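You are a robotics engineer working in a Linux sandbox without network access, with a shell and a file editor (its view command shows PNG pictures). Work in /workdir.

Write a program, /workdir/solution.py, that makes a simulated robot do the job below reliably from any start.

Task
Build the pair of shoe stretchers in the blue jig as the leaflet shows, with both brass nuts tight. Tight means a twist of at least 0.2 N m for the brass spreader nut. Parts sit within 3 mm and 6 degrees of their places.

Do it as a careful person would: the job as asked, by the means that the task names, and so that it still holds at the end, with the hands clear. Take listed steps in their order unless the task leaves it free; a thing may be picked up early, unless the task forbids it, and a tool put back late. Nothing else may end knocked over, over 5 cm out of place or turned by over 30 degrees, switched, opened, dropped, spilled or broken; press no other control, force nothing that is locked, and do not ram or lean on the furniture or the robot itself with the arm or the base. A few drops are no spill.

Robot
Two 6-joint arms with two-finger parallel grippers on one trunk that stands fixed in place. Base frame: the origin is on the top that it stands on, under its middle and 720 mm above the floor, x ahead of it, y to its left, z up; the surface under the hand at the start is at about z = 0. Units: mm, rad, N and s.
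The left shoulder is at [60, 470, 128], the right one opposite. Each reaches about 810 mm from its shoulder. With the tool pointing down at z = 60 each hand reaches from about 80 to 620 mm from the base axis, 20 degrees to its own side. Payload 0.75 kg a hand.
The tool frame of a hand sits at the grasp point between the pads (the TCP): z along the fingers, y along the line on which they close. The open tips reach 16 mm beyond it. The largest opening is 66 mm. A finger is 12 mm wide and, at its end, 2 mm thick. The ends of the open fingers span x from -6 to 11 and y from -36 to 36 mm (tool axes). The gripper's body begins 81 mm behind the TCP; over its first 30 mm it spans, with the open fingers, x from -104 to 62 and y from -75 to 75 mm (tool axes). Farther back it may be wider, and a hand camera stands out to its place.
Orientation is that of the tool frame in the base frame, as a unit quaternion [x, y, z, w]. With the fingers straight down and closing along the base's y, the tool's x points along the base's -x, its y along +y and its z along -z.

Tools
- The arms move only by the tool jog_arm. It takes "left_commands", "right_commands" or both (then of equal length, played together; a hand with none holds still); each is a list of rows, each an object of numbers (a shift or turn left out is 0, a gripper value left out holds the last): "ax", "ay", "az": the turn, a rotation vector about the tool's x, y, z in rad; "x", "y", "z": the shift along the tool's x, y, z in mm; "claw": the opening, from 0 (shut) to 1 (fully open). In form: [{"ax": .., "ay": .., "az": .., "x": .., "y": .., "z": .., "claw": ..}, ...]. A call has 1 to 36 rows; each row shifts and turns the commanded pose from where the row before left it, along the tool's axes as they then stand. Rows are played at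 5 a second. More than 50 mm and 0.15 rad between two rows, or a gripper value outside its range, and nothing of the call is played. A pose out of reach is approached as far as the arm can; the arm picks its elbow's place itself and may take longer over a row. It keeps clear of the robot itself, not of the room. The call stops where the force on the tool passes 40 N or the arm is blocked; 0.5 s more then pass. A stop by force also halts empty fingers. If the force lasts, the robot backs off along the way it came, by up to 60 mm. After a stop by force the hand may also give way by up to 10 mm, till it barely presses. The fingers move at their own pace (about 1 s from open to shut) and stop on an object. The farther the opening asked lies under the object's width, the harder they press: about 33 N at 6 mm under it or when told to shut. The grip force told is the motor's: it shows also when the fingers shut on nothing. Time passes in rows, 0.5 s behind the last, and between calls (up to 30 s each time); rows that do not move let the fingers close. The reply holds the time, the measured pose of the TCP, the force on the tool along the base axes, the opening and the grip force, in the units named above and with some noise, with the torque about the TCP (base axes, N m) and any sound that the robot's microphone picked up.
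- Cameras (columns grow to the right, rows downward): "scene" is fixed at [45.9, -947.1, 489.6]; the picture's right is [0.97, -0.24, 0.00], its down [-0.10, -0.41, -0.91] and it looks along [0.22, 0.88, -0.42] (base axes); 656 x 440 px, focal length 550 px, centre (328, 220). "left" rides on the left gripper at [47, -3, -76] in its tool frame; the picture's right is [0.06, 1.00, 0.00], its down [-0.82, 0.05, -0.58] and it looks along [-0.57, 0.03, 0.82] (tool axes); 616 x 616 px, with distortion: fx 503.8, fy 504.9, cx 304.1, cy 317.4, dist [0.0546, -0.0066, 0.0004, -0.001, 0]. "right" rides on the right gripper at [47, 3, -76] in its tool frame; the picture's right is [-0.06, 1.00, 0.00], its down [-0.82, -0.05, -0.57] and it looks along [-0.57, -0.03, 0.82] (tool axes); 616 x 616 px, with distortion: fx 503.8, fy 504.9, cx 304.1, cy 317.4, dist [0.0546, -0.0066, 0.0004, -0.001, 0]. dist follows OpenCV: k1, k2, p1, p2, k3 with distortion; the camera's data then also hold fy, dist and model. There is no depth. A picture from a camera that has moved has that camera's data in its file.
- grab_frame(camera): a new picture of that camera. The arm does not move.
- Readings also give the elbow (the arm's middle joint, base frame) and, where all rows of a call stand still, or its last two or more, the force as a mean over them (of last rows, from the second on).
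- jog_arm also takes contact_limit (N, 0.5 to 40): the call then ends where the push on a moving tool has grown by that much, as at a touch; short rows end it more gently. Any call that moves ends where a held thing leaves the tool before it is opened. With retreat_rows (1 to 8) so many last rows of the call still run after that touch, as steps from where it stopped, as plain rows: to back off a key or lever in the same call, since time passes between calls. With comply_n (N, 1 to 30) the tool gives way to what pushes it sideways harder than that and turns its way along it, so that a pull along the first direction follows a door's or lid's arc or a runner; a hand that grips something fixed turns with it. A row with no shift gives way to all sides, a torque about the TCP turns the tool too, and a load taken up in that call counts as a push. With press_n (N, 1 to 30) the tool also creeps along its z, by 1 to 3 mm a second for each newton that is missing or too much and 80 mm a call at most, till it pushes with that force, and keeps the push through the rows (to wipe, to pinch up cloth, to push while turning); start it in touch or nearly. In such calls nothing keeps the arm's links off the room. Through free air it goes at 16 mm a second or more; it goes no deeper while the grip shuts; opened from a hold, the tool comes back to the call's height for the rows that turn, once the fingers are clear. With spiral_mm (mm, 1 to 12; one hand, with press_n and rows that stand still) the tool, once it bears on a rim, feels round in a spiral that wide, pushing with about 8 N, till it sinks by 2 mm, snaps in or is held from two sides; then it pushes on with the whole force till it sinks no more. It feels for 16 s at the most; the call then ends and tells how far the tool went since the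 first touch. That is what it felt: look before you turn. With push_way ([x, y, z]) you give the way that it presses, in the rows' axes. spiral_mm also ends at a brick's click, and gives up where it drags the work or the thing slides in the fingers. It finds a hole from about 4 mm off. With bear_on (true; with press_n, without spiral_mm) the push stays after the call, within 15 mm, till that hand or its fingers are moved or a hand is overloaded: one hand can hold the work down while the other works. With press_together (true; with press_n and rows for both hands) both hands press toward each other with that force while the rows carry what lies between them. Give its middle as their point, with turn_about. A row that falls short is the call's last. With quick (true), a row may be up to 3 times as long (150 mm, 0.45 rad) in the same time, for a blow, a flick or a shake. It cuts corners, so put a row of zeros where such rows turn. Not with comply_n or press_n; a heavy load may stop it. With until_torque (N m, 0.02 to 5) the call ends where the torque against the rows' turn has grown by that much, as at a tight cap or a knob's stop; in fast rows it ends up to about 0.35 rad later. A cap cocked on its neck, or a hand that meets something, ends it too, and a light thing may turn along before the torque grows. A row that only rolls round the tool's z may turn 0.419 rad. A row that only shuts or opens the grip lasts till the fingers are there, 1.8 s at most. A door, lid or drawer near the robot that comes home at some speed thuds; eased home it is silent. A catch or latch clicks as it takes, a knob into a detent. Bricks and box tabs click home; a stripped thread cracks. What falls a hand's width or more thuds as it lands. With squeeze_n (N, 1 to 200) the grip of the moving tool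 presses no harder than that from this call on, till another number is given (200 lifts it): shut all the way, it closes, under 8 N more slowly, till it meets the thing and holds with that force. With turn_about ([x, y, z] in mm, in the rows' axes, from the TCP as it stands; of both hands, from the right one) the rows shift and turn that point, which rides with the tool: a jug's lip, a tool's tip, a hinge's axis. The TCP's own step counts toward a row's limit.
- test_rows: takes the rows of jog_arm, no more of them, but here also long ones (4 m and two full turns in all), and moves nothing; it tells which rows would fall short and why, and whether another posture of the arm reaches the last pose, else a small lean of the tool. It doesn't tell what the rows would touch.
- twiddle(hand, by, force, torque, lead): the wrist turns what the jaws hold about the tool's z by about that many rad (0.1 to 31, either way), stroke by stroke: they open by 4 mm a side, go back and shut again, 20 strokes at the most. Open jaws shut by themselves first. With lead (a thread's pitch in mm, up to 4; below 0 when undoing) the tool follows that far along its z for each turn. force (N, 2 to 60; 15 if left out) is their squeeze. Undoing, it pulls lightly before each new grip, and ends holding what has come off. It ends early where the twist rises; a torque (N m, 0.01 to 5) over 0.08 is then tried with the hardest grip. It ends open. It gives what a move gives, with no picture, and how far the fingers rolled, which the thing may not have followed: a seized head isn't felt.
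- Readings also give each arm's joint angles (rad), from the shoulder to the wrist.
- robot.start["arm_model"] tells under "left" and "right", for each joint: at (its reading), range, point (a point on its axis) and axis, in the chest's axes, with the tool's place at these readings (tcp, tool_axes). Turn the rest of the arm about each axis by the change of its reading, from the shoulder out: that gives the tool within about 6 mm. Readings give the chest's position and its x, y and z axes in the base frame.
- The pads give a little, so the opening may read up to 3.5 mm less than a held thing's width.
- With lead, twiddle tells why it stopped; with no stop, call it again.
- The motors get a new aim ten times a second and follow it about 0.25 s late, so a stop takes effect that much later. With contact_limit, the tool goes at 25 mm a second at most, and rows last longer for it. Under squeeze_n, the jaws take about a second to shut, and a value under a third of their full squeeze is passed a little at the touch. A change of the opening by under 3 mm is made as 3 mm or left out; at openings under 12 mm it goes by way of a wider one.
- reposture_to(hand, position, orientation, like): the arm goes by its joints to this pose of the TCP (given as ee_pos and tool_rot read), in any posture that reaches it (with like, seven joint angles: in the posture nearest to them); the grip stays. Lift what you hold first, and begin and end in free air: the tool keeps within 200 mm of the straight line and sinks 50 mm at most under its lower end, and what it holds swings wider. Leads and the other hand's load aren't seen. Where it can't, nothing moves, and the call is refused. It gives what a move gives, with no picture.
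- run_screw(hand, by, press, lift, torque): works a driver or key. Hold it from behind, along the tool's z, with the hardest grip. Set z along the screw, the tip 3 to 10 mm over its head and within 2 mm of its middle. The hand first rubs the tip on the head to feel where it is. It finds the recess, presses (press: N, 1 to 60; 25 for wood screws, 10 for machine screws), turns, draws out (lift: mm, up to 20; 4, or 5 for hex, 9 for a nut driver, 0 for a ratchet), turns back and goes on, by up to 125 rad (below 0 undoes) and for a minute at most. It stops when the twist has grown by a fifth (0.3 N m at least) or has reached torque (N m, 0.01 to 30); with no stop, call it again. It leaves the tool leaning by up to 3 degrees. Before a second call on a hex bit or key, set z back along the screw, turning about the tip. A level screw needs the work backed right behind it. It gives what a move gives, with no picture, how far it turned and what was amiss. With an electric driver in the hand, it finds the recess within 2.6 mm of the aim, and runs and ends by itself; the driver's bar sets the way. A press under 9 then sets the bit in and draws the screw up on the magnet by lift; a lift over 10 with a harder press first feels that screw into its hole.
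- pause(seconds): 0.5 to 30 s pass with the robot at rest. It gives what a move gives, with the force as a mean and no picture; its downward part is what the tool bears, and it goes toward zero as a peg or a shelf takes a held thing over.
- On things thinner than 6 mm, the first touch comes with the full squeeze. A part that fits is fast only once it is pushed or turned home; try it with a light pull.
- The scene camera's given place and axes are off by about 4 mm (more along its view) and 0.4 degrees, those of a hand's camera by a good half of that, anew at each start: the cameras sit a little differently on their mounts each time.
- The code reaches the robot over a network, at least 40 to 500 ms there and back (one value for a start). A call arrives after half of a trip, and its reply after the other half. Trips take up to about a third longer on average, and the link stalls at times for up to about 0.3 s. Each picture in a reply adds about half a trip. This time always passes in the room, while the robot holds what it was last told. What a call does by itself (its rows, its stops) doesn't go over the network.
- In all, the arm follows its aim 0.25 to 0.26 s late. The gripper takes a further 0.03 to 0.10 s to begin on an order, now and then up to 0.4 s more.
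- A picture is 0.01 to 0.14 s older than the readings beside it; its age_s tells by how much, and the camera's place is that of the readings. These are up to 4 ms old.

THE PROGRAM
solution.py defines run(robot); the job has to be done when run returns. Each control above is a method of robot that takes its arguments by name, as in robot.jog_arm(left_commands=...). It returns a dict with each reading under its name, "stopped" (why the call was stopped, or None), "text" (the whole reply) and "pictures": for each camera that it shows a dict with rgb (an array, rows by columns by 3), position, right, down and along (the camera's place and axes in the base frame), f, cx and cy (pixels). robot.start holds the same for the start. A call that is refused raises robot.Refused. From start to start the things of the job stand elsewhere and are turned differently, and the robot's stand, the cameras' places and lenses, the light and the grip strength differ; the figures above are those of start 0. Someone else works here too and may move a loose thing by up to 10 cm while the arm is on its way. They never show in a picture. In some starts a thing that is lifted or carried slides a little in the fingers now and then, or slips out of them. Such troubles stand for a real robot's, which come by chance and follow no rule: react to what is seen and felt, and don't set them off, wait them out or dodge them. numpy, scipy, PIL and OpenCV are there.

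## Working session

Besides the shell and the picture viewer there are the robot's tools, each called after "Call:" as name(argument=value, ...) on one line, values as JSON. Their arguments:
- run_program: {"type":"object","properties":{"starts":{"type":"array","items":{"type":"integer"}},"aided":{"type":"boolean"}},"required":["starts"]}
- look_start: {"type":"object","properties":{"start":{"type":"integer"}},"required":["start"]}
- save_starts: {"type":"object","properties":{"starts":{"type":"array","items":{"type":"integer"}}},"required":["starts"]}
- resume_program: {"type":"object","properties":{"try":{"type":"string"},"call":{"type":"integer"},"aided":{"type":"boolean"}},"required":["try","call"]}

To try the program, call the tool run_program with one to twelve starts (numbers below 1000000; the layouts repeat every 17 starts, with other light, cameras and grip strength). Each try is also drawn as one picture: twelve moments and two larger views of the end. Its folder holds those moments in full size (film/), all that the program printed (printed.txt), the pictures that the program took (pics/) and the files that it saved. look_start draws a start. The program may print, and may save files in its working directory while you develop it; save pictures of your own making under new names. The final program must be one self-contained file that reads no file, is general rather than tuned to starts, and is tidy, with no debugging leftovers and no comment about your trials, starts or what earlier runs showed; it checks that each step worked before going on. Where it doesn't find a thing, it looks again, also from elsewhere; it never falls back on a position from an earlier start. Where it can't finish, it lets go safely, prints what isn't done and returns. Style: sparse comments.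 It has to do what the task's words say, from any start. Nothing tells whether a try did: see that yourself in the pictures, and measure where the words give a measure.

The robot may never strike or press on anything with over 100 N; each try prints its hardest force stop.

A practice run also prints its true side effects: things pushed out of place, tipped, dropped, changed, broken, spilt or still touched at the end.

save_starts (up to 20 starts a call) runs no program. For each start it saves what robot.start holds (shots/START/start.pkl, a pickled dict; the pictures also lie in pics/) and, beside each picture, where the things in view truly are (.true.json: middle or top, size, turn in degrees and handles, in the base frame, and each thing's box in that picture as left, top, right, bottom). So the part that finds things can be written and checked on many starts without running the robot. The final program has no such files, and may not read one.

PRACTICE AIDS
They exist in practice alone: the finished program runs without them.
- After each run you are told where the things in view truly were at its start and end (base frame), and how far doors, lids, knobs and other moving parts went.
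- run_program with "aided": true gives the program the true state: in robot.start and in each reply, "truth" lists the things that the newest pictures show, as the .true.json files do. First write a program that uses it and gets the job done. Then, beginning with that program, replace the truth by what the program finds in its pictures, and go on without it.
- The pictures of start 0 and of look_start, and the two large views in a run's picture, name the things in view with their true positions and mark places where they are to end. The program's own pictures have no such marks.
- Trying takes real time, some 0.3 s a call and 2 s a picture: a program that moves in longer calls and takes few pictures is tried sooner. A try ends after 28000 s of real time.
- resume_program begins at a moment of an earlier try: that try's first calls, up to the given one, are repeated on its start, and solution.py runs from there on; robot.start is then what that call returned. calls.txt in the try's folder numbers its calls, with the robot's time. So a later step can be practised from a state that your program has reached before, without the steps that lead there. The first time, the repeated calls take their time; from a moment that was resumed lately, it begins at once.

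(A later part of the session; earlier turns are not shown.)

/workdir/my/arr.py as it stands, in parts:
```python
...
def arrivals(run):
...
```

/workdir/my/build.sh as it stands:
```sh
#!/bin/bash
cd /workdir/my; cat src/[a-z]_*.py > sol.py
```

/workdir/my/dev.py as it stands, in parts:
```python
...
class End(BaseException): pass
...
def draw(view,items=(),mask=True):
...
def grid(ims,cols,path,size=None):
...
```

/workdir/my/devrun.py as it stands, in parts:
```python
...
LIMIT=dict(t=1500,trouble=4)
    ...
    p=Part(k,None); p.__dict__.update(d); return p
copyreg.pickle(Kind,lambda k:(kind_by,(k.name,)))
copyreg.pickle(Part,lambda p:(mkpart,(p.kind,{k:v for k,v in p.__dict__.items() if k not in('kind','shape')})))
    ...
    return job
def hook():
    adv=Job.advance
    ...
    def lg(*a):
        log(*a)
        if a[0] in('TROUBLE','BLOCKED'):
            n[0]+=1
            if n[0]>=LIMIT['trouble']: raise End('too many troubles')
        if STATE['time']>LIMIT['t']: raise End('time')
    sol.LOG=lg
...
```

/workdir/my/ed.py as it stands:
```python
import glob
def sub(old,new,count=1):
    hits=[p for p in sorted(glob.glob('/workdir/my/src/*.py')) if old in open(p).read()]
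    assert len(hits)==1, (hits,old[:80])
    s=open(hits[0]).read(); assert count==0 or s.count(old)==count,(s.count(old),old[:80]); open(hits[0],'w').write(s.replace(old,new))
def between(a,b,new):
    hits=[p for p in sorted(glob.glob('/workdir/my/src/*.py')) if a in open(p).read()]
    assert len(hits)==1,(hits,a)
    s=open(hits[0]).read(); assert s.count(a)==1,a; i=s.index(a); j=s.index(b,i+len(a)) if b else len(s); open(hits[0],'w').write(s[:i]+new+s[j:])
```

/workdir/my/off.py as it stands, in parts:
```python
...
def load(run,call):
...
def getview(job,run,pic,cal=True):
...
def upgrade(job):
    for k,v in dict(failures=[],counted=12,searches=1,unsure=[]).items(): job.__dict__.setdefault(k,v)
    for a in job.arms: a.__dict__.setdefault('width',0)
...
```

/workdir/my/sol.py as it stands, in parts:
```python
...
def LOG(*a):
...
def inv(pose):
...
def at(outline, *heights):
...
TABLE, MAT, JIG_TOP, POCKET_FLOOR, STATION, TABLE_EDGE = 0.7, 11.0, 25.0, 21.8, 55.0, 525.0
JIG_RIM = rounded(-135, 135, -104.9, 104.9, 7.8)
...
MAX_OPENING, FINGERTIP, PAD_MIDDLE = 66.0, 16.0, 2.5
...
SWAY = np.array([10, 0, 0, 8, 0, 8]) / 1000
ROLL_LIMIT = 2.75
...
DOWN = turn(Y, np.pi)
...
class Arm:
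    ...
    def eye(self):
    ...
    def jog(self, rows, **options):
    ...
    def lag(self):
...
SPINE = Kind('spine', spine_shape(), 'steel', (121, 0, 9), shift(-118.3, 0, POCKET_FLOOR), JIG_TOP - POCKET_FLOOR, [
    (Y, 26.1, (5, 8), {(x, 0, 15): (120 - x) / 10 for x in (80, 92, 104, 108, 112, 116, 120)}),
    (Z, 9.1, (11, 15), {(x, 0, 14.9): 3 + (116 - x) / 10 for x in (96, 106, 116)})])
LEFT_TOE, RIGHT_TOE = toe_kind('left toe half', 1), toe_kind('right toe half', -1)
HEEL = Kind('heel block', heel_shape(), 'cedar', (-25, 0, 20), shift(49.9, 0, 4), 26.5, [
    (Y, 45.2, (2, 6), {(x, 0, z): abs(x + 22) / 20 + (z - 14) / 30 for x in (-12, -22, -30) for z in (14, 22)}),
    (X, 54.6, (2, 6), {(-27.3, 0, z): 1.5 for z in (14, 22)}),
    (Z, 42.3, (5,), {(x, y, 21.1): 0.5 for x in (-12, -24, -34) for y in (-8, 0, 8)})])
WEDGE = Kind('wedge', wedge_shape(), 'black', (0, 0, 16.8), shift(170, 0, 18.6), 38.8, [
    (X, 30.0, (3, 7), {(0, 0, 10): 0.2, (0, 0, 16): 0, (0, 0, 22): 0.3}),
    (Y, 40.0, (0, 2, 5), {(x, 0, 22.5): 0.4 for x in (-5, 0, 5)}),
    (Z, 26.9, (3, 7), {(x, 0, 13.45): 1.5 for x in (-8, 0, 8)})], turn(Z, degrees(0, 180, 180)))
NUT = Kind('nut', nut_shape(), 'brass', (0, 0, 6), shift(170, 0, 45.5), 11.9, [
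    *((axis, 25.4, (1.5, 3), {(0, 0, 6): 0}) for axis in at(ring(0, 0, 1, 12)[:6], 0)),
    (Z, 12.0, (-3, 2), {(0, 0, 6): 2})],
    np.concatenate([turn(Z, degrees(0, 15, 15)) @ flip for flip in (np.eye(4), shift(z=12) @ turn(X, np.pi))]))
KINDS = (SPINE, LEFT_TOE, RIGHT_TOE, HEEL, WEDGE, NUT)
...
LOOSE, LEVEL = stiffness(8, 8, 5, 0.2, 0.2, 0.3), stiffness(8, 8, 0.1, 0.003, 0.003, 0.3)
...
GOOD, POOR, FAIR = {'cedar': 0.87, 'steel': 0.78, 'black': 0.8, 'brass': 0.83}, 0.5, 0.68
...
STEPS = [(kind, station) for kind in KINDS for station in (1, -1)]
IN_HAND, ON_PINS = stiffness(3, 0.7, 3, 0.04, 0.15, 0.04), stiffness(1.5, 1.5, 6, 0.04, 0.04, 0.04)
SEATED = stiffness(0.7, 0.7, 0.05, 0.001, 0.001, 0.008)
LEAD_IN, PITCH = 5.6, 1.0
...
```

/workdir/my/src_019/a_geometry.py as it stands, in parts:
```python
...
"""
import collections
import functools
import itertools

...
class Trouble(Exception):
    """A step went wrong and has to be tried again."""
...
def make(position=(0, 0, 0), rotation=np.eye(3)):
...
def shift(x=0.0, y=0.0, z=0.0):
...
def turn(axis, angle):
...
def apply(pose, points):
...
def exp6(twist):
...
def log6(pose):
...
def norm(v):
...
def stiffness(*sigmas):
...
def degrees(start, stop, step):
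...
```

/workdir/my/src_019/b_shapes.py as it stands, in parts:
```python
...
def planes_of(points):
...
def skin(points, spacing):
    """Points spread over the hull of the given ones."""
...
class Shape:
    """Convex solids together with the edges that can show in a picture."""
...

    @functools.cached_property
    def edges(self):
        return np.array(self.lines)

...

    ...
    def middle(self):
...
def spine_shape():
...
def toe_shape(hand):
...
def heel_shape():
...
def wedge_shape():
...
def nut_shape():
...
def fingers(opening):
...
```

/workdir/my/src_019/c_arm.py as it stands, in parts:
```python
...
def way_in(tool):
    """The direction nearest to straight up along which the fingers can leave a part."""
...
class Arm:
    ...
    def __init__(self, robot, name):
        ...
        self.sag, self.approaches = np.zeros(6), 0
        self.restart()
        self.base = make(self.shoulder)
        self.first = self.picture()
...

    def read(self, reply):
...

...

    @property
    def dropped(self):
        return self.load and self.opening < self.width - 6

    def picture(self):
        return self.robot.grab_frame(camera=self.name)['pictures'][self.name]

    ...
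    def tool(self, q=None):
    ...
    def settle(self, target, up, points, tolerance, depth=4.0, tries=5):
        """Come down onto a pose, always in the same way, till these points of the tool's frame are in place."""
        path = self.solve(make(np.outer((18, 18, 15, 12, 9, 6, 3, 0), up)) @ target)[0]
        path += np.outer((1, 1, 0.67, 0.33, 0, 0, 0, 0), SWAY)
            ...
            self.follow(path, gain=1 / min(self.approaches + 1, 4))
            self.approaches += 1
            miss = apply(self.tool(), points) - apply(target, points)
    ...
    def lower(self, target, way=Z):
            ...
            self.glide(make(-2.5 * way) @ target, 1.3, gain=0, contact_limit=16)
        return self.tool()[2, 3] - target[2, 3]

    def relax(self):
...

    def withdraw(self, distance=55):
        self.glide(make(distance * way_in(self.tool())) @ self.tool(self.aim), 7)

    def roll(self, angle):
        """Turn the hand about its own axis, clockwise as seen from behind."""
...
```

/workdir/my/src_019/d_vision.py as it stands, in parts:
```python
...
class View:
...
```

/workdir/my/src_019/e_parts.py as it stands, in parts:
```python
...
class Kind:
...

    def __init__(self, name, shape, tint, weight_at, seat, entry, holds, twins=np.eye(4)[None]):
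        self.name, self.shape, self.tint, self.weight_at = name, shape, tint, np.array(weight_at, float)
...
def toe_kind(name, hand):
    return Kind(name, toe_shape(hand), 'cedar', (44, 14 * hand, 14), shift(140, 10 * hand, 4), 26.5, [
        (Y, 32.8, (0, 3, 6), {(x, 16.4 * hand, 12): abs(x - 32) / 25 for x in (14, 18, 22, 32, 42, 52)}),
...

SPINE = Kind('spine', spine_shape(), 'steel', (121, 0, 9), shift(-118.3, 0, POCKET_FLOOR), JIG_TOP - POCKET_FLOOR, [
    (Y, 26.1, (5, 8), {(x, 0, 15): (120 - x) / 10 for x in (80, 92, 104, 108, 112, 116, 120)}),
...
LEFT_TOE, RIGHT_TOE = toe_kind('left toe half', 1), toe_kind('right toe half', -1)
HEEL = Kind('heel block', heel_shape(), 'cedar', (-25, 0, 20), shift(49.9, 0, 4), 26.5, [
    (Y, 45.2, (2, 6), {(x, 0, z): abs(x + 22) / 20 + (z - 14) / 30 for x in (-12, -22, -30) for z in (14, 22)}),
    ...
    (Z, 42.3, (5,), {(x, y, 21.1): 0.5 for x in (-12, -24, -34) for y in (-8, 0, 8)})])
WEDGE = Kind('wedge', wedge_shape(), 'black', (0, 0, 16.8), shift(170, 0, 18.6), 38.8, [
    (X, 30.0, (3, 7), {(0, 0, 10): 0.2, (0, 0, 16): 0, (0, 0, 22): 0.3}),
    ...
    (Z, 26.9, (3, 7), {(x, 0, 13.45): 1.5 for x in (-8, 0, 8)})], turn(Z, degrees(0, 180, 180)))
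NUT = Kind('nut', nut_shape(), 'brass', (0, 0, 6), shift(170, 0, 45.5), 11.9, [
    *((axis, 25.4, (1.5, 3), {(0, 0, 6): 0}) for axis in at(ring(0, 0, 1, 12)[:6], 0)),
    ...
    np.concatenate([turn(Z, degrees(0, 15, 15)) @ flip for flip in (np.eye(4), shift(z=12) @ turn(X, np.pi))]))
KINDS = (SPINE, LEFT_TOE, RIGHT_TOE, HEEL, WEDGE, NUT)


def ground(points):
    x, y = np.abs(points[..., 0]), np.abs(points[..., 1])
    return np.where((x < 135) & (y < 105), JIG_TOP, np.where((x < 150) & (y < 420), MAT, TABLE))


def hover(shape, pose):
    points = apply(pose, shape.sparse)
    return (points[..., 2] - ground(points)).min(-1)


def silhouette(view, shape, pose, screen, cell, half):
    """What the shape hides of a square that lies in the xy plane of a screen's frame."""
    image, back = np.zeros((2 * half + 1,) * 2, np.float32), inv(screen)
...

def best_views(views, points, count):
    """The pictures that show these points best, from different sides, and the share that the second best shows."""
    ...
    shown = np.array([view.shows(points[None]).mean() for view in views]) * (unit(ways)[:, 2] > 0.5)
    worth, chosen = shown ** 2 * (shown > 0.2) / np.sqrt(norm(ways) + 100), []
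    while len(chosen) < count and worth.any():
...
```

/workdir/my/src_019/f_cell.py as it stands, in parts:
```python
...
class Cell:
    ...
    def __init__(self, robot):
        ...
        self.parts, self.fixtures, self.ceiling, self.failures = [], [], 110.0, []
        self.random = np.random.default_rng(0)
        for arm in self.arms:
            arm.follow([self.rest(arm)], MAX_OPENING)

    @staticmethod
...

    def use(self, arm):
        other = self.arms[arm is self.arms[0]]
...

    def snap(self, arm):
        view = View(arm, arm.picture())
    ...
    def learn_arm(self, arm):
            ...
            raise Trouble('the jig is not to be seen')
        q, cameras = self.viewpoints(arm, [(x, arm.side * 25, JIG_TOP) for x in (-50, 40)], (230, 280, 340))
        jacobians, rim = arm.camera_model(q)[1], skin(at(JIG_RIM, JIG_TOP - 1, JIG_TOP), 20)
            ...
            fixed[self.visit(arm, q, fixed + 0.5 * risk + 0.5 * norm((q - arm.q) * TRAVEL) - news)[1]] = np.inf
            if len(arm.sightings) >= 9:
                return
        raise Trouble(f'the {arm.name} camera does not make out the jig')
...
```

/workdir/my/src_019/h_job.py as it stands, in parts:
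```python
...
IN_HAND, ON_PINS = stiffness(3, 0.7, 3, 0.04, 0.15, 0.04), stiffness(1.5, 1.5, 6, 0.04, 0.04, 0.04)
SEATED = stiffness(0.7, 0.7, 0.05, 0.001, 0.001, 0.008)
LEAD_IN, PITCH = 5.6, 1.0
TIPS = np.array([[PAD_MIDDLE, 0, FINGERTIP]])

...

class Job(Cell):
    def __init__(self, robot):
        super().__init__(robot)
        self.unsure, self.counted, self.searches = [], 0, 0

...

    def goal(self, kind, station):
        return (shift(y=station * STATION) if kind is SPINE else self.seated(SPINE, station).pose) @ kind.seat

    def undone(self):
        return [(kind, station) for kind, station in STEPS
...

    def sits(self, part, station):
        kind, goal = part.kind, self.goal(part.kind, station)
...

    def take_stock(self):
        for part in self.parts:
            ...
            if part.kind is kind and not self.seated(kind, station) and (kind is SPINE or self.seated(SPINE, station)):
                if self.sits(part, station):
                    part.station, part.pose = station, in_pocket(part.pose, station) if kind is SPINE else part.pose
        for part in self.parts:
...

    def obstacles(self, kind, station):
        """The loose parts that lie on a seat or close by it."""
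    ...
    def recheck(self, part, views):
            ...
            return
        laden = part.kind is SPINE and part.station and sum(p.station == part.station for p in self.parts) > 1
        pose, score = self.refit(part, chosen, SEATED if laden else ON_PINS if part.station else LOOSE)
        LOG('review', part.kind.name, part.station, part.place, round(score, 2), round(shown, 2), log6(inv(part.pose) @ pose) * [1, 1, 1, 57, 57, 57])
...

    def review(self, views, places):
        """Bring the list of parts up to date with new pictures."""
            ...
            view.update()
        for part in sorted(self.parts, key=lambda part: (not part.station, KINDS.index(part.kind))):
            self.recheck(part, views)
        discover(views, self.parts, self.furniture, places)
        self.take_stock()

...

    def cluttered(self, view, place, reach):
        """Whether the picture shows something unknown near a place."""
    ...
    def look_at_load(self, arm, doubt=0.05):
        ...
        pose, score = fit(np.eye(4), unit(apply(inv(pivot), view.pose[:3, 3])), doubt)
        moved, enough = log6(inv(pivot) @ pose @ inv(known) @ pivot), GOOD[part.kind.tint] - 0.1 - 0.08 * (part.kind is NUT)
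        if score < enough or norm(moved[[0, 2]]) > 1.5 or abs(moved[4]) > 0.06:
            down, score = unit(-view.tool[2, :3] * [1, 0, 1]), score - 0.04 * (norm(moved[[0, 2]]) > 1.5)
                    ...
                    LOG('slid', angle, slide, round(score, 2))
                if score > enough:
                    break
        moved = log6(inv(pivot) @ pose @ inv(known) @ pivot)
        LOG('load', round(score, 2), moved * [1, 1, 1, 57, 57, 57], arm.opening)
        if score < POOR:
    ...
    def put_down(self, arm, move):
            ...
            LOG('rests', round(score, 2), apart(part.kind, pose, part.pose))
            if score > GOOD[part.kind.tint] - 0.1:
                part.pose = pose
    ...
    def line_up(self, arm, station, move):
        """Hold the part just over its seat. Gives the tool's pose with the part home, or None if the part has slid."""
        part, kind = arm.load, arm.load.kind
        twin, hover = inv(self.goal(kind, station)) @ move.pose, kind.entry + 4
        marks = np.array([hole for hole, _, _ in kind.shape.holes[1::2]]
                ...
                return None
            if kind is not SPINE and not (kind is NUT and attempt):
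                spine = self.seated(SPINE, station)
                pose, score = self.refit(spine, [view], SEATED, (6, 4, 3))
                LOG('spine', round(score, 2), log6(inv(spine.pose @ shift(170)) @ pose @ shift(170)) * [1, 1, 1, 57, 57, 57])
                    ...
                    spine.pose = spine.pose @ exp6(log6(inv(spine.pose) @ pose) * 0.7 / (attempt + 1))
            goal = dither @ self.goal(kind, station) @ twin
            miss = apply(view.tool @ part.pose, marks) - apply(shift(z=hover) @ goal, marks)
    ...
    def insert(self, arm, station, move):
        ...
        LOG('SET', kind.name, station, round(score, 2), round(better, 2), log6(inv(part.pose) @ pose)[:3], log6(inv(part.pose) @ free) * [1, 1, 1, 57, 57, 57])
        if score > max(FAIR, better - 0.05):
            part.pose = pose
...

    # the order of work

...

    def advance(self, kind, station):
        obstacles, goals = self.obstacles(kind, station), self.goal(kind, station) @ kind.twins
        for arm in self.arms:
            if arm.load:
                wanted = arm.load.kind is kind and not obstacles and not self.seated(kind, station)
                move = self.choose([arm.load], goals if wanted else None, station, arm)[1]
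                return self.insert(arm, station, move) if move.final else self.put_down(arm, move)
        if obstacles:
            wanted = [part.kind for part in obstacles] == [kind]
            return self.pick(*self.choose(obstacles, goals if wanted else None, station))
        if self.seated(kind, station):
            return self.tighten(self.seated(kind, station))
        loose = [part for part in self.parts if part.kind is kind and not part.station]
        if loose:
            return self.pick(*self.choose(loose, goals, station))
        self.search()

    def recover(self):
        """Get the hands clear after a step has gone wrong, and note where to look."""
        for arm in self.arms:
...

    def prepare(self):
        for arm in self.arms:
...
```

```bash
cd /workdir/my; grep -h "review spine" /workdir/runs/019_start{0,4,6,7,12}/log.txt | sed 's/  */ /g; s/\[ /[/g' | awk '{print $2,$7,$8,$9,$10,$11,$12}' | cut -c1-60 | paste - - - | column -t | cut -c1-200 | head -40;  grep -h "SET spine" /workdir/runs/019_start*/log.txt | sed 's/  */ /g; s/\[ /[/g' | cut -c1-120
```

```text
[122 p52 t267] SET spine 1 0.75 0.75 [0.33 -0.79 -0.03] [0.3 -0.81 -0.07 0.03 -0.07 0.2 ]
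[149 p60 t325] SET spine -1 0.81 0.82 [0.33 -0.56 -0.02] [0.17 -0.57 -0.52 0. 0. -0.05]
[137 p54 t296] SET spine 1 0.7 0.71 [0.49 0.76 -0.06] [0.21 0.77 0.55 -0.02 -0.01 -0.05]
[196 p68 t406] SET spine -1 0.77 0.81 [0.66 -0.54 -0.1 ] [0.44 -0.51 -0.52 0.25 0.23 -0.07]
[120 p51 t247] SET spine 1 0.69 0.69 [-0.06 1.1 0.01] [0. 1.17 -0.29 0.17 -0.07 -0.64]
[146 p59 t289] SET spine -1 0.8 0.82 [0.86 -0.41 -0.11] [0.71 -0.4 -0.42 0.25 0.19 -0.11]
[131 p53 t262] SET spine 1 0.73 0.73 [0.2 -0.71 -0.01] [0.11 -0.71 0.19 0.03 0.01 0.19]
[169 p63 t326] SET spine -1 0.83 0.83 [-0.35 -0.57 -0.06] [-0.44 -0.59 -0.46 -0.06 -0.1 0.3 ]
[132 p54 t253] SET spine 1 0.76 0.76 [-0.3 -0.11 -0.01] [-0.33 -0.12 0.04 0.08 -0.01 0.13]
[163 p63 t305] SET spine -1 0.78 0.78 [1.11 -1.07 -0.05] [1.04 -1.05 -0.19 0.12 0.1 0.1 ]
[125 p53 t269] SET spine 1 0.74 0.75 [0.11 -0.1 -0.04] [-0.25 -0.16 0.97 0.09 0.09 0.01]
[153 p61 t323] SET spine -1 0.8 0.81 [0.39 -1.17 -0.07] [0.35 -1.19 -0.27 -0.08 -0.04 0.1 ]bash: column: command not found
```

```bash
cd /workdir/my; cat > t20.py <<'E'
from off import *
from dev import grid
ims=[]
for run,call,pics in (('019_start0',158,(61,62,63)),('019_start4',178,(64,65,66))):
    job=load(run,call+1)
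    views=[getview(job,run,p) for p in pics]
    sp=job.seated(SPINE,-1)
    for v in views: v.cover(job.blockers(sp),job.furniture)
    for d in (np.eye(4),shift(z=3.2),shift(3,0,3.2),shift(0,3,3.2),shift(12,5,3.2)):
        pose,share,_=align(sp.shape,d@sp.pose,views,(8,5,3,2.5),SEATED,None,job.blockers(sp))
        print(run,d[:3,3],round(share,2),round(overlap(SPINE,pose,views),2),(pose-sp.pose)[:3,3])
    pose,share,_=align(sp.shape,sp.pose,views,(8,5,3,2.5),ON_PINS,None,job.blockers(sp)); print('free',round(share,2),round(overlap(SPINE,pose,views),2),(pose-sp.pose)[:3,3])
    for v in views:
        im=draw(v,[(sp.shape,sp.pose)],False); ims.append(im)
grid(ims,3,'o.png',560)
E
python3 t20.py
```

```text
019_start0 [0. 0. 0.] 0.65 0.78 [-0.06  0.02  0.02]
019_start0 [0.  0.  3.2] 0.52 0.77 [ 0.01 -0.06  3.23]
019_start0 [3.  0.  3.2] 0.41 0.76 [ 1.99 -0.1   3.23]
019_start0 [0.  3.  3.2] 0.42 0.75 [-0.04  1.53  3.22]
019_start0 [12.   5.   3.2] 0.22 0.58 [12.08  4.49  3.2 ]
free 0.67 0.78 [-0.04  0.04 -0.11]
019_start4 [0. 0. 0.] 0.69 0.78 [-0.05 -0.19 -0.07]
019_start4 [0.  0.  3.2] 0.48 0.76 [ 0.05 -0.04  3.2 ]
019_start4 [3.  0.  3.2] 0.4 0.76 [ 1.93 -0.04  3.2 ]
019_start4 [0.  3.  3.2] 0.41 0.75 [-0.13  1.16  3.23]
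019_start4 [12.   5.   3.2] 0.26 0.55 [12.25  5.46  3.18]
free 0.72 0.78 [ 0.03 -0.02 -0.74]
```

View /workdir/my/o.png

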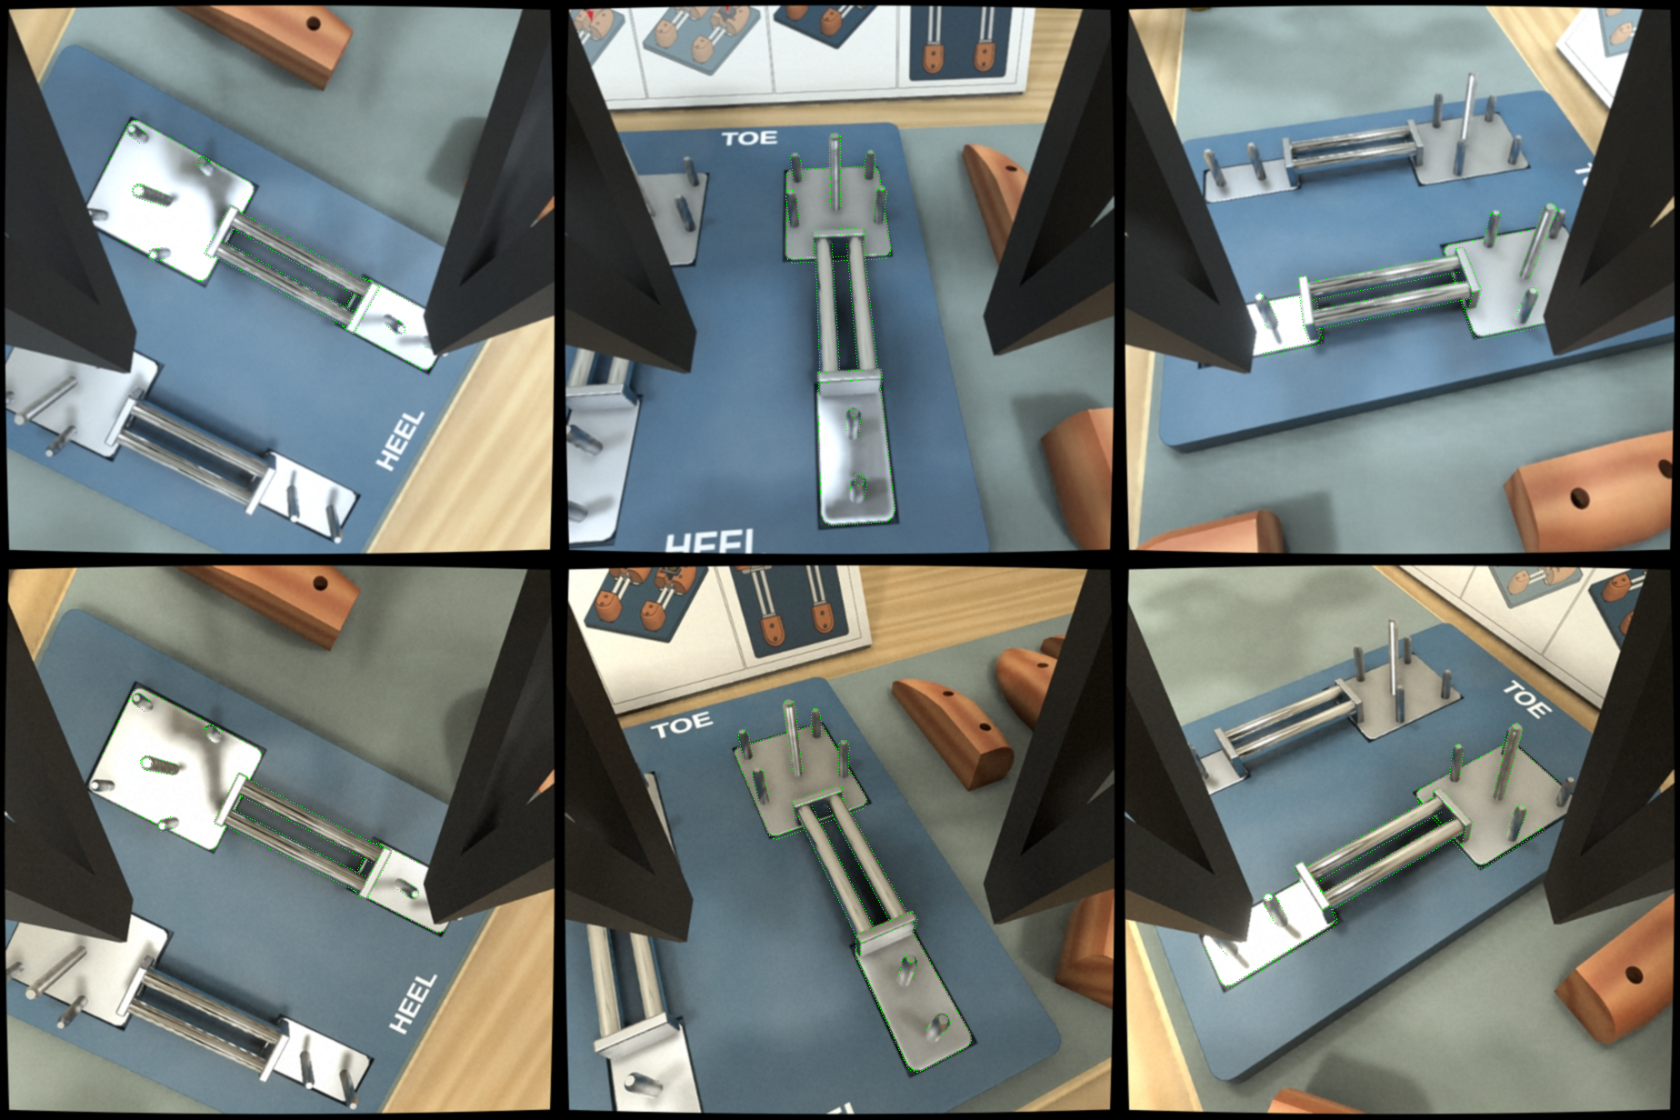

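```bash
cd /workdir/my; cat > t21.py <<'E'
from arr import *
import re
A=[];B=[];S={}
for s in (0,4,6,7,12,14):
    run=f'019_start{s}'; arr=arrivals(run); idx={a[0]:i for i,a in enumerate(arr)}
    zs={'left':[],'right':[]}
    for l in open(f'/workdir/runs/{run}/log.txt'):
        m=re.match(r'\[(\d+) .*?\] settle (\d+) ',l)
        if m and int(m[1]) in idx:
            i=idx[int(m[1])]; a=arr[i]; k=int(m[2])
            S.setdefault(k,[]).append(a[3])
            if k==1 and arr[i-1][2]==1: A.append(arr[i-1][3]); B.append(a[3])
            if k>1: zs[a[1]].append(a[3])
    print(s,{h:np.sqrt(np.mean(np.square(v),0)).round(1).tolist() for h,v in zs.items()})
A,B=np.array(A),np.array(B); print(len(A))
for k in range(3): print('slope',np.polyfit(A[:,k],B[:,k],1).round(2).tolist(),A[:,k].std().round(2),B[:,k].std().round(2),np.corrcoef(A[:,k],B[:,k])[0,1].round(2))
for k in sorted(S)[:6]: v=np.array(S[k]); print(k,len(v),np.sqrt((v**2).mean(0)),np.percentile(v[:,2],(1,5,50,95,99)))
E
python3 t21.py
```

```text
0 {'left': [0.5, 0.5, 0.9], 'right': [0.6, 0.7, 2.0]}
4 {'left': [0.8, 0.9, 2.4], 'right': [1.1, 1.2, 5.0]}
6 {'left': [0.8, 0.7, 1.9], 'right': [0.6, 0.6, 2.5]}
7 {'left': [0.5, 0.6, 1.7], 'right': [0.5, 0.7, 2.1]}
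12 {'left': [0.8, 0.7, 2.0], 'right': [1.4, 1.5, 3.9]}
14 {'left': [0.6, 0.5, 3.0], 'right': [1.0, 1.4, 2.8]}
208
slope [-0.21, 0.6] 1.97 1.89 -0.22
slope [-0.27, -0.02] 1.81 1.68 -0.3
slope [-0.27, 0.47] 3.72 2.73 -0.36
1 208 [2.  1.7 2.7] [-4.7 -3.5 -0.1  5.3 11.1]
2 156 [1.  0.9 2.8] [-9.5 -5.9 -0.1  3.6  6.7]
3 93 [0.9 1.  3.1] [-9.6 -6.2  0.1  4.1  7.1]
4 67 [0.8 1.1 3.4] [-8.5 -6.2  0.1  4.7  8.9]
5 52 [0.9 1.  3.8] [-11.6  -6.9  -0.3   3.9   7.4]
6 40 [0.9 1.1 3.3] [-9.8 -4.4 -0.2  5.1  6.8]
```

```bash
cd /workdir/my; cat > e3.py <<'E'
from ed import *
# shapes
sub('''    @functools.cached_property
    def edges(self):''','''    def include(self, other, offset):
        self.solids += [planes_of(points + offset) for points in other.corners]
        self.corners += [points + offset for points in other.corners]
        self.lines += list(other.edges + np.r_[offset, offset, np.zeros(7)])

    @functools.cached_property
    def edges(self):''')
# arm
between('''        path = self.solve(make(np.outer((18, 18, 15, 12, 9, 6, 3, 0), up)) @ target)[0]''','''            self.approaches += 1''',
'''        path = self.solve(make(np.outer((8, 18, 18, 15, 12, 9, 6, 3, 0), up)) @ target)[0]
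        path += np.outer((0, 1, 1, 0.67, 0.33, 0, 0, 0, 0), SWAY)
        for _ in range(tries):
            self.follow(path[int(self.over(target) > -1.5):], gain=0.9 / min(self.approaches + 1, 3.5))
''')
sub('''        return self.tool()[2, 3] - target[2, 3]
''','''        return self.over(target)

    def creep(self, target, band):
        """Go down in small steps till the tool is no more than a band's height over a pose."""
        for _ in range(8):
            if self.over(target) > band:
                step = np.clip(self.over(target) - band - 1.5, 1.3, 9)
                self.glide(shift(z=-step) @ self.tool(self.aim), 3, gain=0, contact_limit=16)

    def over(self, pose):
        return self.tool()[2, 3] - pose[2, 3]
''')
# kinds
between('''    def __init__(self, name, shape, tint, weight_at''','''    @functools.cached_property
    def grips''','''    def __init__(self, name, shape, tint, fair, weight_at, seat, entry, holds, twins=np.eye(4)[None]):
        self.name, self.shape, self.tint, self.fair, self.weight_at = name, shape, tint, fair, np.array(weight_at, float)
        self.seat, self.entry, self.holds, self.twins, shape.tint = seat, entry, holds, twins, tint
        self.base, self.riders = self, ()

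''')
sub("toe_shape(hand), 'cedar', ","toe_shape(hand), 'cedar', 0.77, ")
sub("spine_shape(), 'steel', ","spine_shape(), 'steel', 0.66, ")
sub("heel_shape(), 'cedar', ","heel_shape(), 'cedar', 0.77, ")
sub("wedge_shape(), 'black', ","wedge_shape(), 'black', 0.7, ")
sub("nut_shape(), 'brass', ","nut_shape(), 'brass', 0.65, ")
sub('''KINDS = (SPINE, LEFT_TOE, RIGHT_TOE, HEEL, WEDGE, NUT)
''','''KINDS = (SPINE, LEFT_TOE, RIGHT_TOE, HEEL, WEDGE, NUT)


@functools.lru_cache
def laden_spine(riders):
    """A spine with parts of these kinds on it, as one sort of part."""
    shape = Shape()
    shape.include(SPINE.shape, np.zeros(3))
    for rider in riders:
        shape.include(rider.shape, rider.seat[:3, 3])
    kind = Kind('stretcher', shape, 'cedar' if len(riders) > 1 else 'steel', 0.55, SPINE.weight_at, SPINE.seat,
                SPINE.entry, SPINE.holds[:1])
    kind.base, kind.riders, kind.stances = SPINE, riders, SPINE.stances[:1]
    return kind
''')
sub('''        moved, enough = log6(inv(pivot) @ pose @ inv(known) @ pivot), GOOD[part.kind.tint] - 0.1 - 0.08 * (part.kind is NUT)
        if score < enough or''','''        moved = log6(inv(pivot) @ pose @ inv(known) @ pivot)
        if score < part.kind.fair or''')
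sub("if score > enough:","if score > part.kind.fair:")
sub("if score > GOOD[part.kind.tint] - 0.1:","if score > part.kind.fair:")
# stock
sub('''SEATED = stiffness(0.7, 0.7, 0.05, 0.001, 0.001, 0.008)
''','''SEATED, ON_STUD = stiffness(0.7, 0.7, 0.05, 0.001, 0.001, 0.008), stiffness(0.25, 0.25, 1.5, 0.01, 0.01, 0.1)
''')
sub('''class Job(Cell):''','''def sits(part, base):
    """Whether a part is in its seat on a spine with this pose, or a spine in the pocket with it."""
    kind, pose = part.kind, inv(base @ part.kind.seat) @ part.pose
    off, angle = apply(pose, kind.shape.middle) - kind.shape.middle, apart(kind, pose, np.eye(4))[1]
    if kind is NUT:
        return norm(off[:2]) < 3 and -2.5 < off[2] < LEAD_IN + 3 and angle < 0.2
    rise = off[2] + norm(pose[2, :2] * np.ptp(kind.shape.hull, axis=0)[:2]) / 2
    return norm(off[:2]) < 2.7 and off[2] > -2.7 and rise < {SPINE: 2.1, WEDGE: 3.2}.get(kind, 2.7) and angle < 0.1


class Job(Cell):''')
between('''    def goal(self, kind, station):''','''    def undone(self):''','''    def support(self, kind, station):
        return shift(y=station * STATION) if kind.base is SPINE else self.seated(SPINE, station).pose

    def goal(self, kind, station):
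        return self.support(kind, station) @ kind.seat

''')
between('''    def sits(self, part, station):''','''    def take_stock''','''    def riders(self, spine):
        return [part for kind in KINDS[1:] for part in self.parts if part.kind is kind and sits(part, spine.pose)]

''')
sub('''                if self.sits(part, station):
                    part.station, part.pose''','''                if sits(part, self.support(kind, station)):
                    part.station, part.pose''')
sub('''    def obstacles(self, kind, station):''','''    def lump(self):
        """Count a spine that has left its pocket and the parts on it as one thing."""
        for spine in [part for part in self.parts if part.kind is SPINE and not part.station]:
            riders = self.riders(spine)
            if riders:
                self.parts = [part for part in self.others(spine) if part not in riders]
                self.parts.append(Part(laden_spine(tuple(rider.kind for rider in riders)), spine.pose))
                self.parts[-1].looks = spine.looks
                LOG('lumped', len(riders), spine.place)

    def split(self):
        for whole in [part for part in self.parts if part.kind.riders]:
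            self.parts = self.others(whole) + [Part(kind, whole.pose @ kind.seat) for kind in whole.kind.riders]
            self.parts.append(Part(SPINE, whole.pose))
            self.parts[-1].looks = whole.looks + 1

    def obstacles(self, kind, station):''')
sub('''        laden = part.kind is SPINE and part.station and sum(p.station == part.station for p in self.parts) > 1
''','''        laden = part.kind is SPINE and self.riders(part)
''')
sub('''    def review(self, views, places):''','''    def trace(self, block, views):
        """Little shows of a laden spine, so look for one under a block that is off the ground."""
        spines = [part for part in self.parts if part.kind is SPINE]
        if hover(block.shape, block.pose) < 2 or any(sits(block, spine.pose) for spine in spines):
            return
        found = Part(SPINE, block.pose @ inv(block.kind.seat))
        rivals = sorted(spines, key=lambda spine: norm(spine.place - found.place))[:1]
        rivals = [spine for spine in rivals if len(spines) > 1 or norm(spine.place - found.place) < 70]
        views = best_views(views, found.points[::5], 4, 0.08)[0]
        known, self.parts = self.parts, [part for part in self.parts if part not in rivals]
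        found.pose, score = self.refit(found, views, SEATED)
        beaten = max([0.42] + [self.refit(rival, views, SEATED)[1] + 0.03 for rival in rivals])
        LOG('trace', block.kind.name, found.place, round(score, 2), round(beaten, 2))
        self.parts = self.parts + [found] if score > beaten else known

    def review(self, views, places):''')
between('''        for part in sorted(self.parts, key=lambda part: (not part.station, KINDS.index(part.kind))):''','''        self.take_stock()''',
'''        self.split()
        for part in sorted(self.parts, key=lambda part: (part.kind is SPINE, not part.station, KINDS.index(part.kind))):
            self.recheck(part, views)
        discover(views, self.parts, self.furniture, places)
        for block in [part for part in self.parts if part.kind.tint == 'cedar']:
            self.trace(block, views)
''')
sub("def best_views(views, points, count):","def best_views(views, points, count, least=0.2):")
sub("(shown > 0.2)","(shown > least)")
# line up / insert
sub('''    def cluttered(self, view, place, reach):''','''    def track_spine(self, station, view, weight):
        spine = self.seated(SPINE, station)
        pose, score = self.refit(spine, [view], SEATED, (6, 4, 3))
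        LOG('spine', round(score, 2), log6(inv(spine.pose @ shift(170)) @ pose @ shift(170)) * [1, 1, 1, 57, 57, 57])
        if score > 0.45:
            spine.pose = in_pocket(spine.pose @ exp6(log6(inv(spine.pose) @ pose) * weight), station)

    def cluttered(self, view, place, reach):''')
between('''            if kind is not SPINE and not (kind is NUT and attempt):''','''            goal = dither @''','''            if kind is not SPINE and not (kind is NUT and attempt):
                self.track_spine(station, view, 0.7 / (attempt + 1))
''')
sub('''        part, kind = arm.load, arm.load.kind
''','''        part, kind = arm.load, arm.load.kind.base
''',0)
between('''        if score > max(FAIR, better - 0.05):''','''    # the order of work''','''        if score > max(FAIR, better - 0.05) and not part.kind.riders:
            part.pose = pose
            if sits(part, self.support(kind, station)):
                part.station = station
                if kind is not SPINE:
                    self.unsure.pop()

    # the nut

    def find_nut(self, arm, nut):
        """Measure a nut on its stud. Gives the tool's pose with the fingertips level with the nut's middle."""
        view, expected = self.snap(arm), self.rise(nut, nut.station)
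        self.track_spine(nut.station, view, 0.6)
        nut.pose = shift(z=expected) @ self.goal(NUT, nut.station)
        nut.pose, score = self.refit(nut, [view], ON_STUD, (6, 4, 3))
        LOG('nut', round(score, 2), round(expected, 1), (nut.pose - self.goal(NUT, nut.station))[:3, 3])
        if score < NUT.fair - 0.05 or self.rise(nut, nut.station) > expected + 2.4:
            raise Trouble('the nut is not where it should be')
        place = apply(arm.tool(view.q) @ inv(view.tool), nut.place)
        return make(place + FINGERTIP * Z, arm.tool(arm.aim)[:3, :3])

    def straddle(self, arm, nut):
        """Close the fingers on a nut. Tells whether their tips are clear of the wedge."""
        target, spare = self.find_nut(arm, nut), max(self.rise(nut, nut.station) - PITCH, 0)
        arm.glide(shift(z=29) @ target, opening=ROUND_NUT, gain=0)
        for tolerance in (1.3, 1.6, 1.9, 2.2, 2.6):
            arm.settle(shift(z=12) @ target, Z, np.zeros((1, 3)), 1.1, 5, 3)
            arm.creep(target, 2.4)
            miss = (arm.tool() - target)[:3, 3]
            LOG('round nut', miss)
            if norm(miss[:2]) < tolerance and -1.8 - spare < miss[2] < 2.6:
                break
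        else:
            raise Trouble('the hand does not come to rest round the nut')
        arm.grip(0)
        LOG('straddle', (arm.tool() - target)[:3, 3], arm.over(target) + 6 + self.rise(nut, nut.station), arm.opening)
        if arm.opening < 22.5:
            raise Trouble('the grip on the nut has failed')
        return arm.opening < 27.5 and arm.over(target) > -2.8 - spare

    def stroke(self, arm, nut, idle):
        """Turn the nut as far as the wrist goes or till it stops the fingers. Gives the twist that stopped them, or 0."""
        arm.glide(shift(z=-PITCH) @ arm.tool(arm.aim), gain=0)
        start, narrowest, twists = arm.tool()[:2, 3], arm.opening, []
        while arm.room_to_roll(1) > 0.05 and arm.opening > 22.5 and norm(arm.tool()[:2, 3] - start) < 3.5:
            firm = len(twists) < 2 or max(twists) > 0.15 or twists[-1] > 0.09
            step = min(0.1 if firm else 0.4, arm.room_to_roll(1))
            arm.roll(step)
            nut.pose = shift(z=-np.clip(self.rise(nut, nut.station), 0, PITCH * step / (2 * np.pi))) @ nut.pose
            twists.append(arm.twist - idle)
            narrowest, high = min(narrowest, arm.opening), sum(twist > SNUG for twist in twists)
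            LOG('twist', round(step, 2), round(twists[-1], 2), 0, arm.opening, (arm.tool()[:2, 3] - start).round(1))
            if twists[-1] > TIGHT or high > 4 or high and arm.opening > narrowest + 0.45:
                return max(twists)
        return 0

    def tighten(self, nut):
        """Run a nut down its stud, stroke by stroke, till a fresh grip also finds it tight."""
        arm, idle, stops = self.arms[nut.station < 0], [], []
        q = arm.solve(make(nut.place + 55 * Z) @ turn(Z, degrees(0, 350, 10)) @ DOWN)[0]
        self.unsure.append(nut.place)
        self.use(arm)
        self.travel(arm, q[np.abs(q[:, 5] - arm.side * ROLL_LIMIT).argmin()], MAX_OPENING)
        for strokes in range(18):
            arm.roll(-arm.room_to_roll(-1) - 0.1, MAX_OPENING)
            arm.roll(0.1)
            idle.append(arm.twist)
            if self.straddle(arm, nut):
                stop = self.stroke(arm, nut, np.median(idle + [0.09]))
                stops = stops + [stop] if stop else []
            arm.relax()
            arm.grip(ROUND_NUT)
            arm.withdraw(36)
            nut.tight = len(stops) > 1 and max(stops) > TIGHT - 0.02 or len(stops) > 3
            if nut.tight:
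                LOG('NUT', strokes, self.rise(nut, nut.station), stops, idle)
                return
        raise Trouble('the nut does not get tight')

''')
sub('''LEAD_IN, PITCH = 5.6, 1.0
''','''LEAD_IN, PITCH, ROUND_NUT = 5.6, 1.0, 40.0
SNUG, TIGHT = 0.24, 0.31
''')
between('''    def roll(self, angle):''','''            self.restart()
            raise Trouble(f'the {self.name} hand was stopped''','''    def roll(self, angle, opening=None):
        """Turn the hand about its own axis, clockwise as seen from behind."""
        count = int(abs(angle) / 0.41) + 1
        row = {'az': float(angle / count), **({} if opening is None else {'claw': opening / MAX_OPENING})}
        if self.jog([row] * count)['stopped']:
''')
# order of work
between('''    def advance(self, kind, station):''','''    def recover(self):''','''    def advance(self, kind, station):
        self.lump()
        obstacles, goals = self.obstacles(kind, station), self.goal(kind, station) @ kind.twins
        for arm in self.arms:
            if arm.load:
                wanted = arm.load.kind.base is kind and not obstacles and not self.seated(kind, station)
                move = self.choose([arm.load], goals if wanted else None, station, arm)[1]
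                return self.insert(arm, station, move) if move.final else self.put_down(arm, move)
        loose = [part for part in self.parts if part.kind.base is kind and not part.station]
        if not loose and not self.seated(kind, station):
            return self.search()
        if obstacles:
            wanted = [part.kind.base for part in obstacles] == [kind]
            return self.pick(*self.choose(obstacles, goals if wanted else None, station))
        if self.seated(kind, station):
            return self.tighten(self.seated(kind, station))
        self.pick(*self.choose(loose, goals, station))

''')
between('''    def prepare(self):''',None,'''    def step(self):
        """Do the next thing that is needed. Tells whether there was one."""
        strangers = [arm for arm in self.arms if not arm.calibrated]
        if strangers:
            self.learn_arm(strangers[0])
        elif not self.searches:
            self.furnish()
            self.search()
        elif self.unsure and not any(arm.load for arm in self.arms):
            place = self.unsure[-1]
            self.examine(place)
            self.unsure = [other for other in self.unsure if norm(other - place) > 45]
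        elif self.undone():
            self.inspected = False
            self.advance(*self.undone()[0])
        elif not self.inspected:
            self.inspected, self.unsure = True, [np.array([-20, y, 45]) for y in (-STATION, STATION)]
        else:
            return False
        return True

    def work(self):
        """Go on till all is done, or till many steps in a row have brought it no further."""
        shaken, left, idle = False, len(STEPS), 0
        while idle < 45 and self.searches < 8:
            try:
                if shaken:
                    shaken = False
                    self.recover()
                elif not self.step():
                    return
            except (Trouble, np.linalg.LinAlgError) as trouble:
                LOG('TROUBLE', trouble)
                shaken, idle = True, idle + 1
            left, idle = min(left, len(self.undone())), 0 if len(self.undone()) < left else idle + 1

    def finish(self):
        """Put down what the hands still hold, take them clear, and tell what is not done."""
        for arm in self.arms:
            for _ in range(3):
                with contextlib.suppress(Trouble):
                    if arm.load:
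                        arm.load.misses = 5
                        self.put_down(arm, self.choose([arm.load], None, 0, arm)[1])
            with contextlib.suppress(Trouble):
                if arm.load:
                    arm.lower(shift(z=-hover(arm.load.shape, arm.tool() @ arm.load.pose)) @ arm.tool(arm.aim))
                    arm.load = None
                    arm.grip(MAX_OPENING)
                    arm.withdraw()
                self.park(arm)
        for kind, station in self.undone():
            state = 'tight' if self.seated(kind, station) else 'in place'
            print(f'Not done: the {kind.name} of the {"left" if station > 0 else "right"} stretcher is not {state}.')
        LOG('DONE', [(kind.name, station) for kind, station in self.undone()])


def run(robot):
    job = Job(robot)
    try:
        job.work()
    finally:
        job.finish()
''')
sub("self.unsure, self.counted, self.searches = [], 0, 0","self.unsure, self.counted, self.searches, self.inspected = [], 0, 0, False")
sub("import collections\n","import collections\nimport contextlib\n")
between('''    def use(self, arm):''','''    def snap(''','''    def park(self, arm):
        if np.abs(arm.q - self.rest(arm)).max() > 0.1:
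            self.travel(arm, self.rest(arm))

    def use(self, arm):
        self.park(self.arms[arm is self.arms[0]])

''')
E
python3 e3.py && ./build.sh; grep -n "learn_arm" -A36 src/f_cell.py | sed -n 1,5p
```

```text
144:    def learn_arm(self, arm):
145-        probe = View(arm, arm.first)
146-        for distance, x in itertools.product((390, 430), (330, 260, 400)):
147-            q, cameras = self.viewpoints(arm, [(x, 0, JIG_TOP)], [distance], degrees(-10, 30, 5))
148-            rim = at(skin(at(JIG_RIM, 0, 1), 20)[:, :2] * 1.15, JIG_TOP) + X * x
```

```bash
cd /workdir/my; cat > e4.py <<'E'
from ed import *
sub('''        self.random = np.random.default_rng(0)
        for arm in self.arms:
            arm.follow([self.rest(arm)], MAX_OPENING)
''','''        self.random = np.random.default_rng(0)
''')
between('''    def learn_arm(self, arm):''','''        q, cameras = self.viewpoints(arm, [(x, arm.side * 25''','''    def find_bench(self, arm):
        """Look for the jig, and take it as the arm's frame."""
        probe = View(arm, arm.first)
        for distance, x in itertools.product((390, 430), (330, 260, 400)):
            q, cameras = self.viewpoints(arm, [(x, 0, JIG_TOP)], [distance], degrees(-10, 30, 5))
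            rim = at(skin(at(JIG_RIM, 0, 1), 20)[:, :2] * 1.15, JIG_TOP) + X * x
            shown = np.array([probe.sees(rim).mean() for probe.pose in cameras])
            self.use(arm)
            self.travel(arm, q[np.argmax(shown - cameras[:, 2, 2] - 0.03 * norm(q - arm.q))], MAX_OPENING)
            view = View(arm, arm.picture())
            jig = find_jig(view)
            if jig is not None:
                arm.base = inv(jig) @ arm.base
                view.update()
                if calibrate(view, ()):
                    return
                arm.base = make(arm.shoulder)
        raise Trouble('the jig is not to be seen')

    def learn_arm(self, arm):
        """Look at the jig from the places that tell most about the arm."""
        if not arm.sightings:
            self.find_bench(arm)
        probe = View(arm, arm.first)
''')
sub("            if len(arm.sightings) >= 9:\n","            if arm.calibrated:\n")
sub('''    @property
    def dropped(self):''','''    @property
    def calibrated(self):
        return len(self.sightings) >= 9

    @property
    def dropped(self):''')
sub('''            place = self.unsure[-1]
            self.examine(place)
            self.unsure = [other for other in self.unsure if norm(other - place) > 45]
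''','''            place = self.unsure[-1]
            self.unsure = [other for other in self.unsure if norm(other - place) > 45]
            self.examine(place)
''')
between('''    def finish(self):''','''        for kind, station in self.undone():
            state''','''    def let_go(self, arm):
        """Set down what a hand holds, on a free spot or else right where it is."""
        try:
            arm.load.misses = 5
            self.put_down(arm, self.choose([arm.load], None, 0, arm)[1])
        except Trouble:
            load, arm.load = arm.load, None
            if load:
                arm.lower(shift(z=-hover(load.shape, arm.tool() @ load.pose)) @ arm.tool(arm.aim))
            arm.grip(MAX_OPENING)
            arm.withdraw()

    def finish(self):
        """Take the hands clear, and tell what is not done."""
        for arm in self.arms:
            with contextlib.suppress(Trouble):
                if arm.load:
                    self.let_go(arm)
            with contextlib.suppress(Trouble):
                self.park(arm)
''')
sub("arm.glide(shift(z=29) @ target, opening=ROUND_NUT, gain=0)","arm.grip(ROUND_NUT)")
sub('''    def withdraw(self, distance=55):
        self.glide(make(distance * way_in(self.tool())) @ self.tool(self.aim), 7)''','''    def withdraw(self, distance=55, gain=1.0):
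        self.glide(make(distance * way_in(self.tool())) @ self.tool(self.aim), 7, gain=gain)''')
sub("arm.withdraw(36)","arm.withdraw(36, gain=0)")
sub("            if self.over(target) > band:\n","            if self.over(target) > band and self.lag[2] < 10:\n")
E
python3 e4.py && ./build.sh && python3 - <<'E'
import re
s=open('/workdir/my/devrun.py').read()
s=s.replace("copyreg.pickle(Kind,lambda k:(kind_by,(k.name,)))","copyreg.pickle(Kind,lambda k:(laden_spine,(k.riders,)) if k.riders else (kind_by,(k.name,)))")
s=s.replace("        if a[0] in('TROUBLE','BLOCKED'):","        if LIMIT.get('over'): return\n        if a[0] in('TROUBLE','BLOCKED'):")
s=s.replace("raise End('too many troubles')","stop('too many troubles')").replace("raise End('time')","stop('time')")
s=s.replace("def hook():","def stop(why):\n    LIMIT['over']=True; Job.finish=lambda self:None; raise End(why)\ndef hook():")
open('/workdir/my/devrun.py','w').write(s)
E
sed -i 's/searches=1,unsure=\[\]/searches=1,unsure=[],inspected=False/' off.py
cat > t22.py <<'E'
from off import *
sol.LOG=lambda *a: print(*a)
job=upgrade(load('019_start14',760)); job.unsure=[]
views=[getview(job,'019_start14',p) for p in (148,149,150)]
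t=time.time()
job.review(views,grid_around(np.array([52,-55]),100,100)); print(time.time()-t,len(job.parts))
for p in job.parts: print(p.kind.name,p.station,p.place)
print(job.undone()[0][0].name); job.lump()
kind,st=job.undone()[0]
obs=job.obstacles(kind,st); print([p.kind.name for p in obs])
part,move=job.choose(obs,job.goal(kind,st)@kind.twins,st); print(time.time()-t,move.cost,move.final,move.before,move.grip[:3])
for v in views: print(job.refit(part,[v],LEVEL)[1])
E
python3 t22.py 2>&1 | cut -c1-170
```

```text
review left toe half 1 [74.32 83.02 42.69] 0.94 0.43 [ 0.02 -0.85  0.46  0.36  0.18  0.03]
review left toe half -1 [ 75.77 -28.75  42.74] 0.3 0.69 [ 2.52 -2.72  1.42  1.65 -0.23  2.58]
instead 0.75 ('left toe half', array([96.32,  2.05, 45.88]))
review right toe half 1 [74.55 30.03 42.59] 0.89 0.47 [ 0.02  0.17 -0.14  0.82  0.07 -0.32]
review right toe half -1 [ 74.98 -82.03  42.5 ] 0.12 0.67 [ 0.15  1.33 -6.39 -0.34  0.31 -1.13]
instead 0.67 ('right toe half', array([108.14, -50.07,  45.97]))
review heel block -1 [-94.88 -54.85  46.59] 0.36 0.26 [ 0.18 -1.48  0.3  -0.27  0.32 -0.14]
review wedge -1 [ 53.34 -55.12  53.85] 0.17 0.26 [ 0.82 -0.16  0.85  1.15 -0.64 -0.74]
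review nut -1 [ 52.35 -55.12  78.89] 0.12 0.89 [ 0.32 -1.42  0.08  0.26  0.35 -0.18]
instead 0.0 None
review spine -1 [-14.51 -55.45  50.5 ] 0.25 0.52 [ 0.23  0.23  0.    0.    0.   -0.3 ]
cedar [-48. -63.  53.] 0.62 0.59 heel block
brass [104. -23.  32.] 0.53 0.54 nut
brass [ 76. -35.  75.] 0.44 0.83 nut
trace left toe half [ 14.27 -43.49  53.56] 0.42 0.42
trace right toe half [ 14.69 -45.15  54.22] 0.43 0.42
64.32993364334106 12
spine 1 [-14.8   54.97  50.5 ]
left toe half 1 [74.4  82.09 43.08]
left toe half None [96.32  2.05 45.88]
right toe half 1 [74.51 29.66 42.13]
right toe half None [108.14 -50.07  45.97]
heel block 1 [-94.51  54.48  46.86]
heel block None [-94.88 -54.85  46.59]
wedge 1 [52.9  55.93 53.97]
wedge None [ 53.34 -55.12  53.85]
nut 1 [51.69 56.02 73.83]
nut None [ 80.19 -29.18  77.79]
spine None [ 14.69 -45.15  54.22]
spine
lumped 3 [ 14.69 -45.15  54.22]
['heel block', 'wedge', 'stretcher']
plan heel block 0.0 4 [(0, 0, 241), (1, 0, 241)]
plan wedge 3.4 160 [(0, 1, 288), (1, 1, 288)]
plan stretcher 4.4 120 [(0, 1, 107), (1, 1, 107)]
70.2199318408966 0.014479836 True 63.2 [[  1.    0.    0.  -24.5]
 [  0.   -1.    0.   -0. ]
 [  0.    0.   -1.   24. ]]
0.31046949520610423
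0.47604573954119017
0.3522258173720687
```

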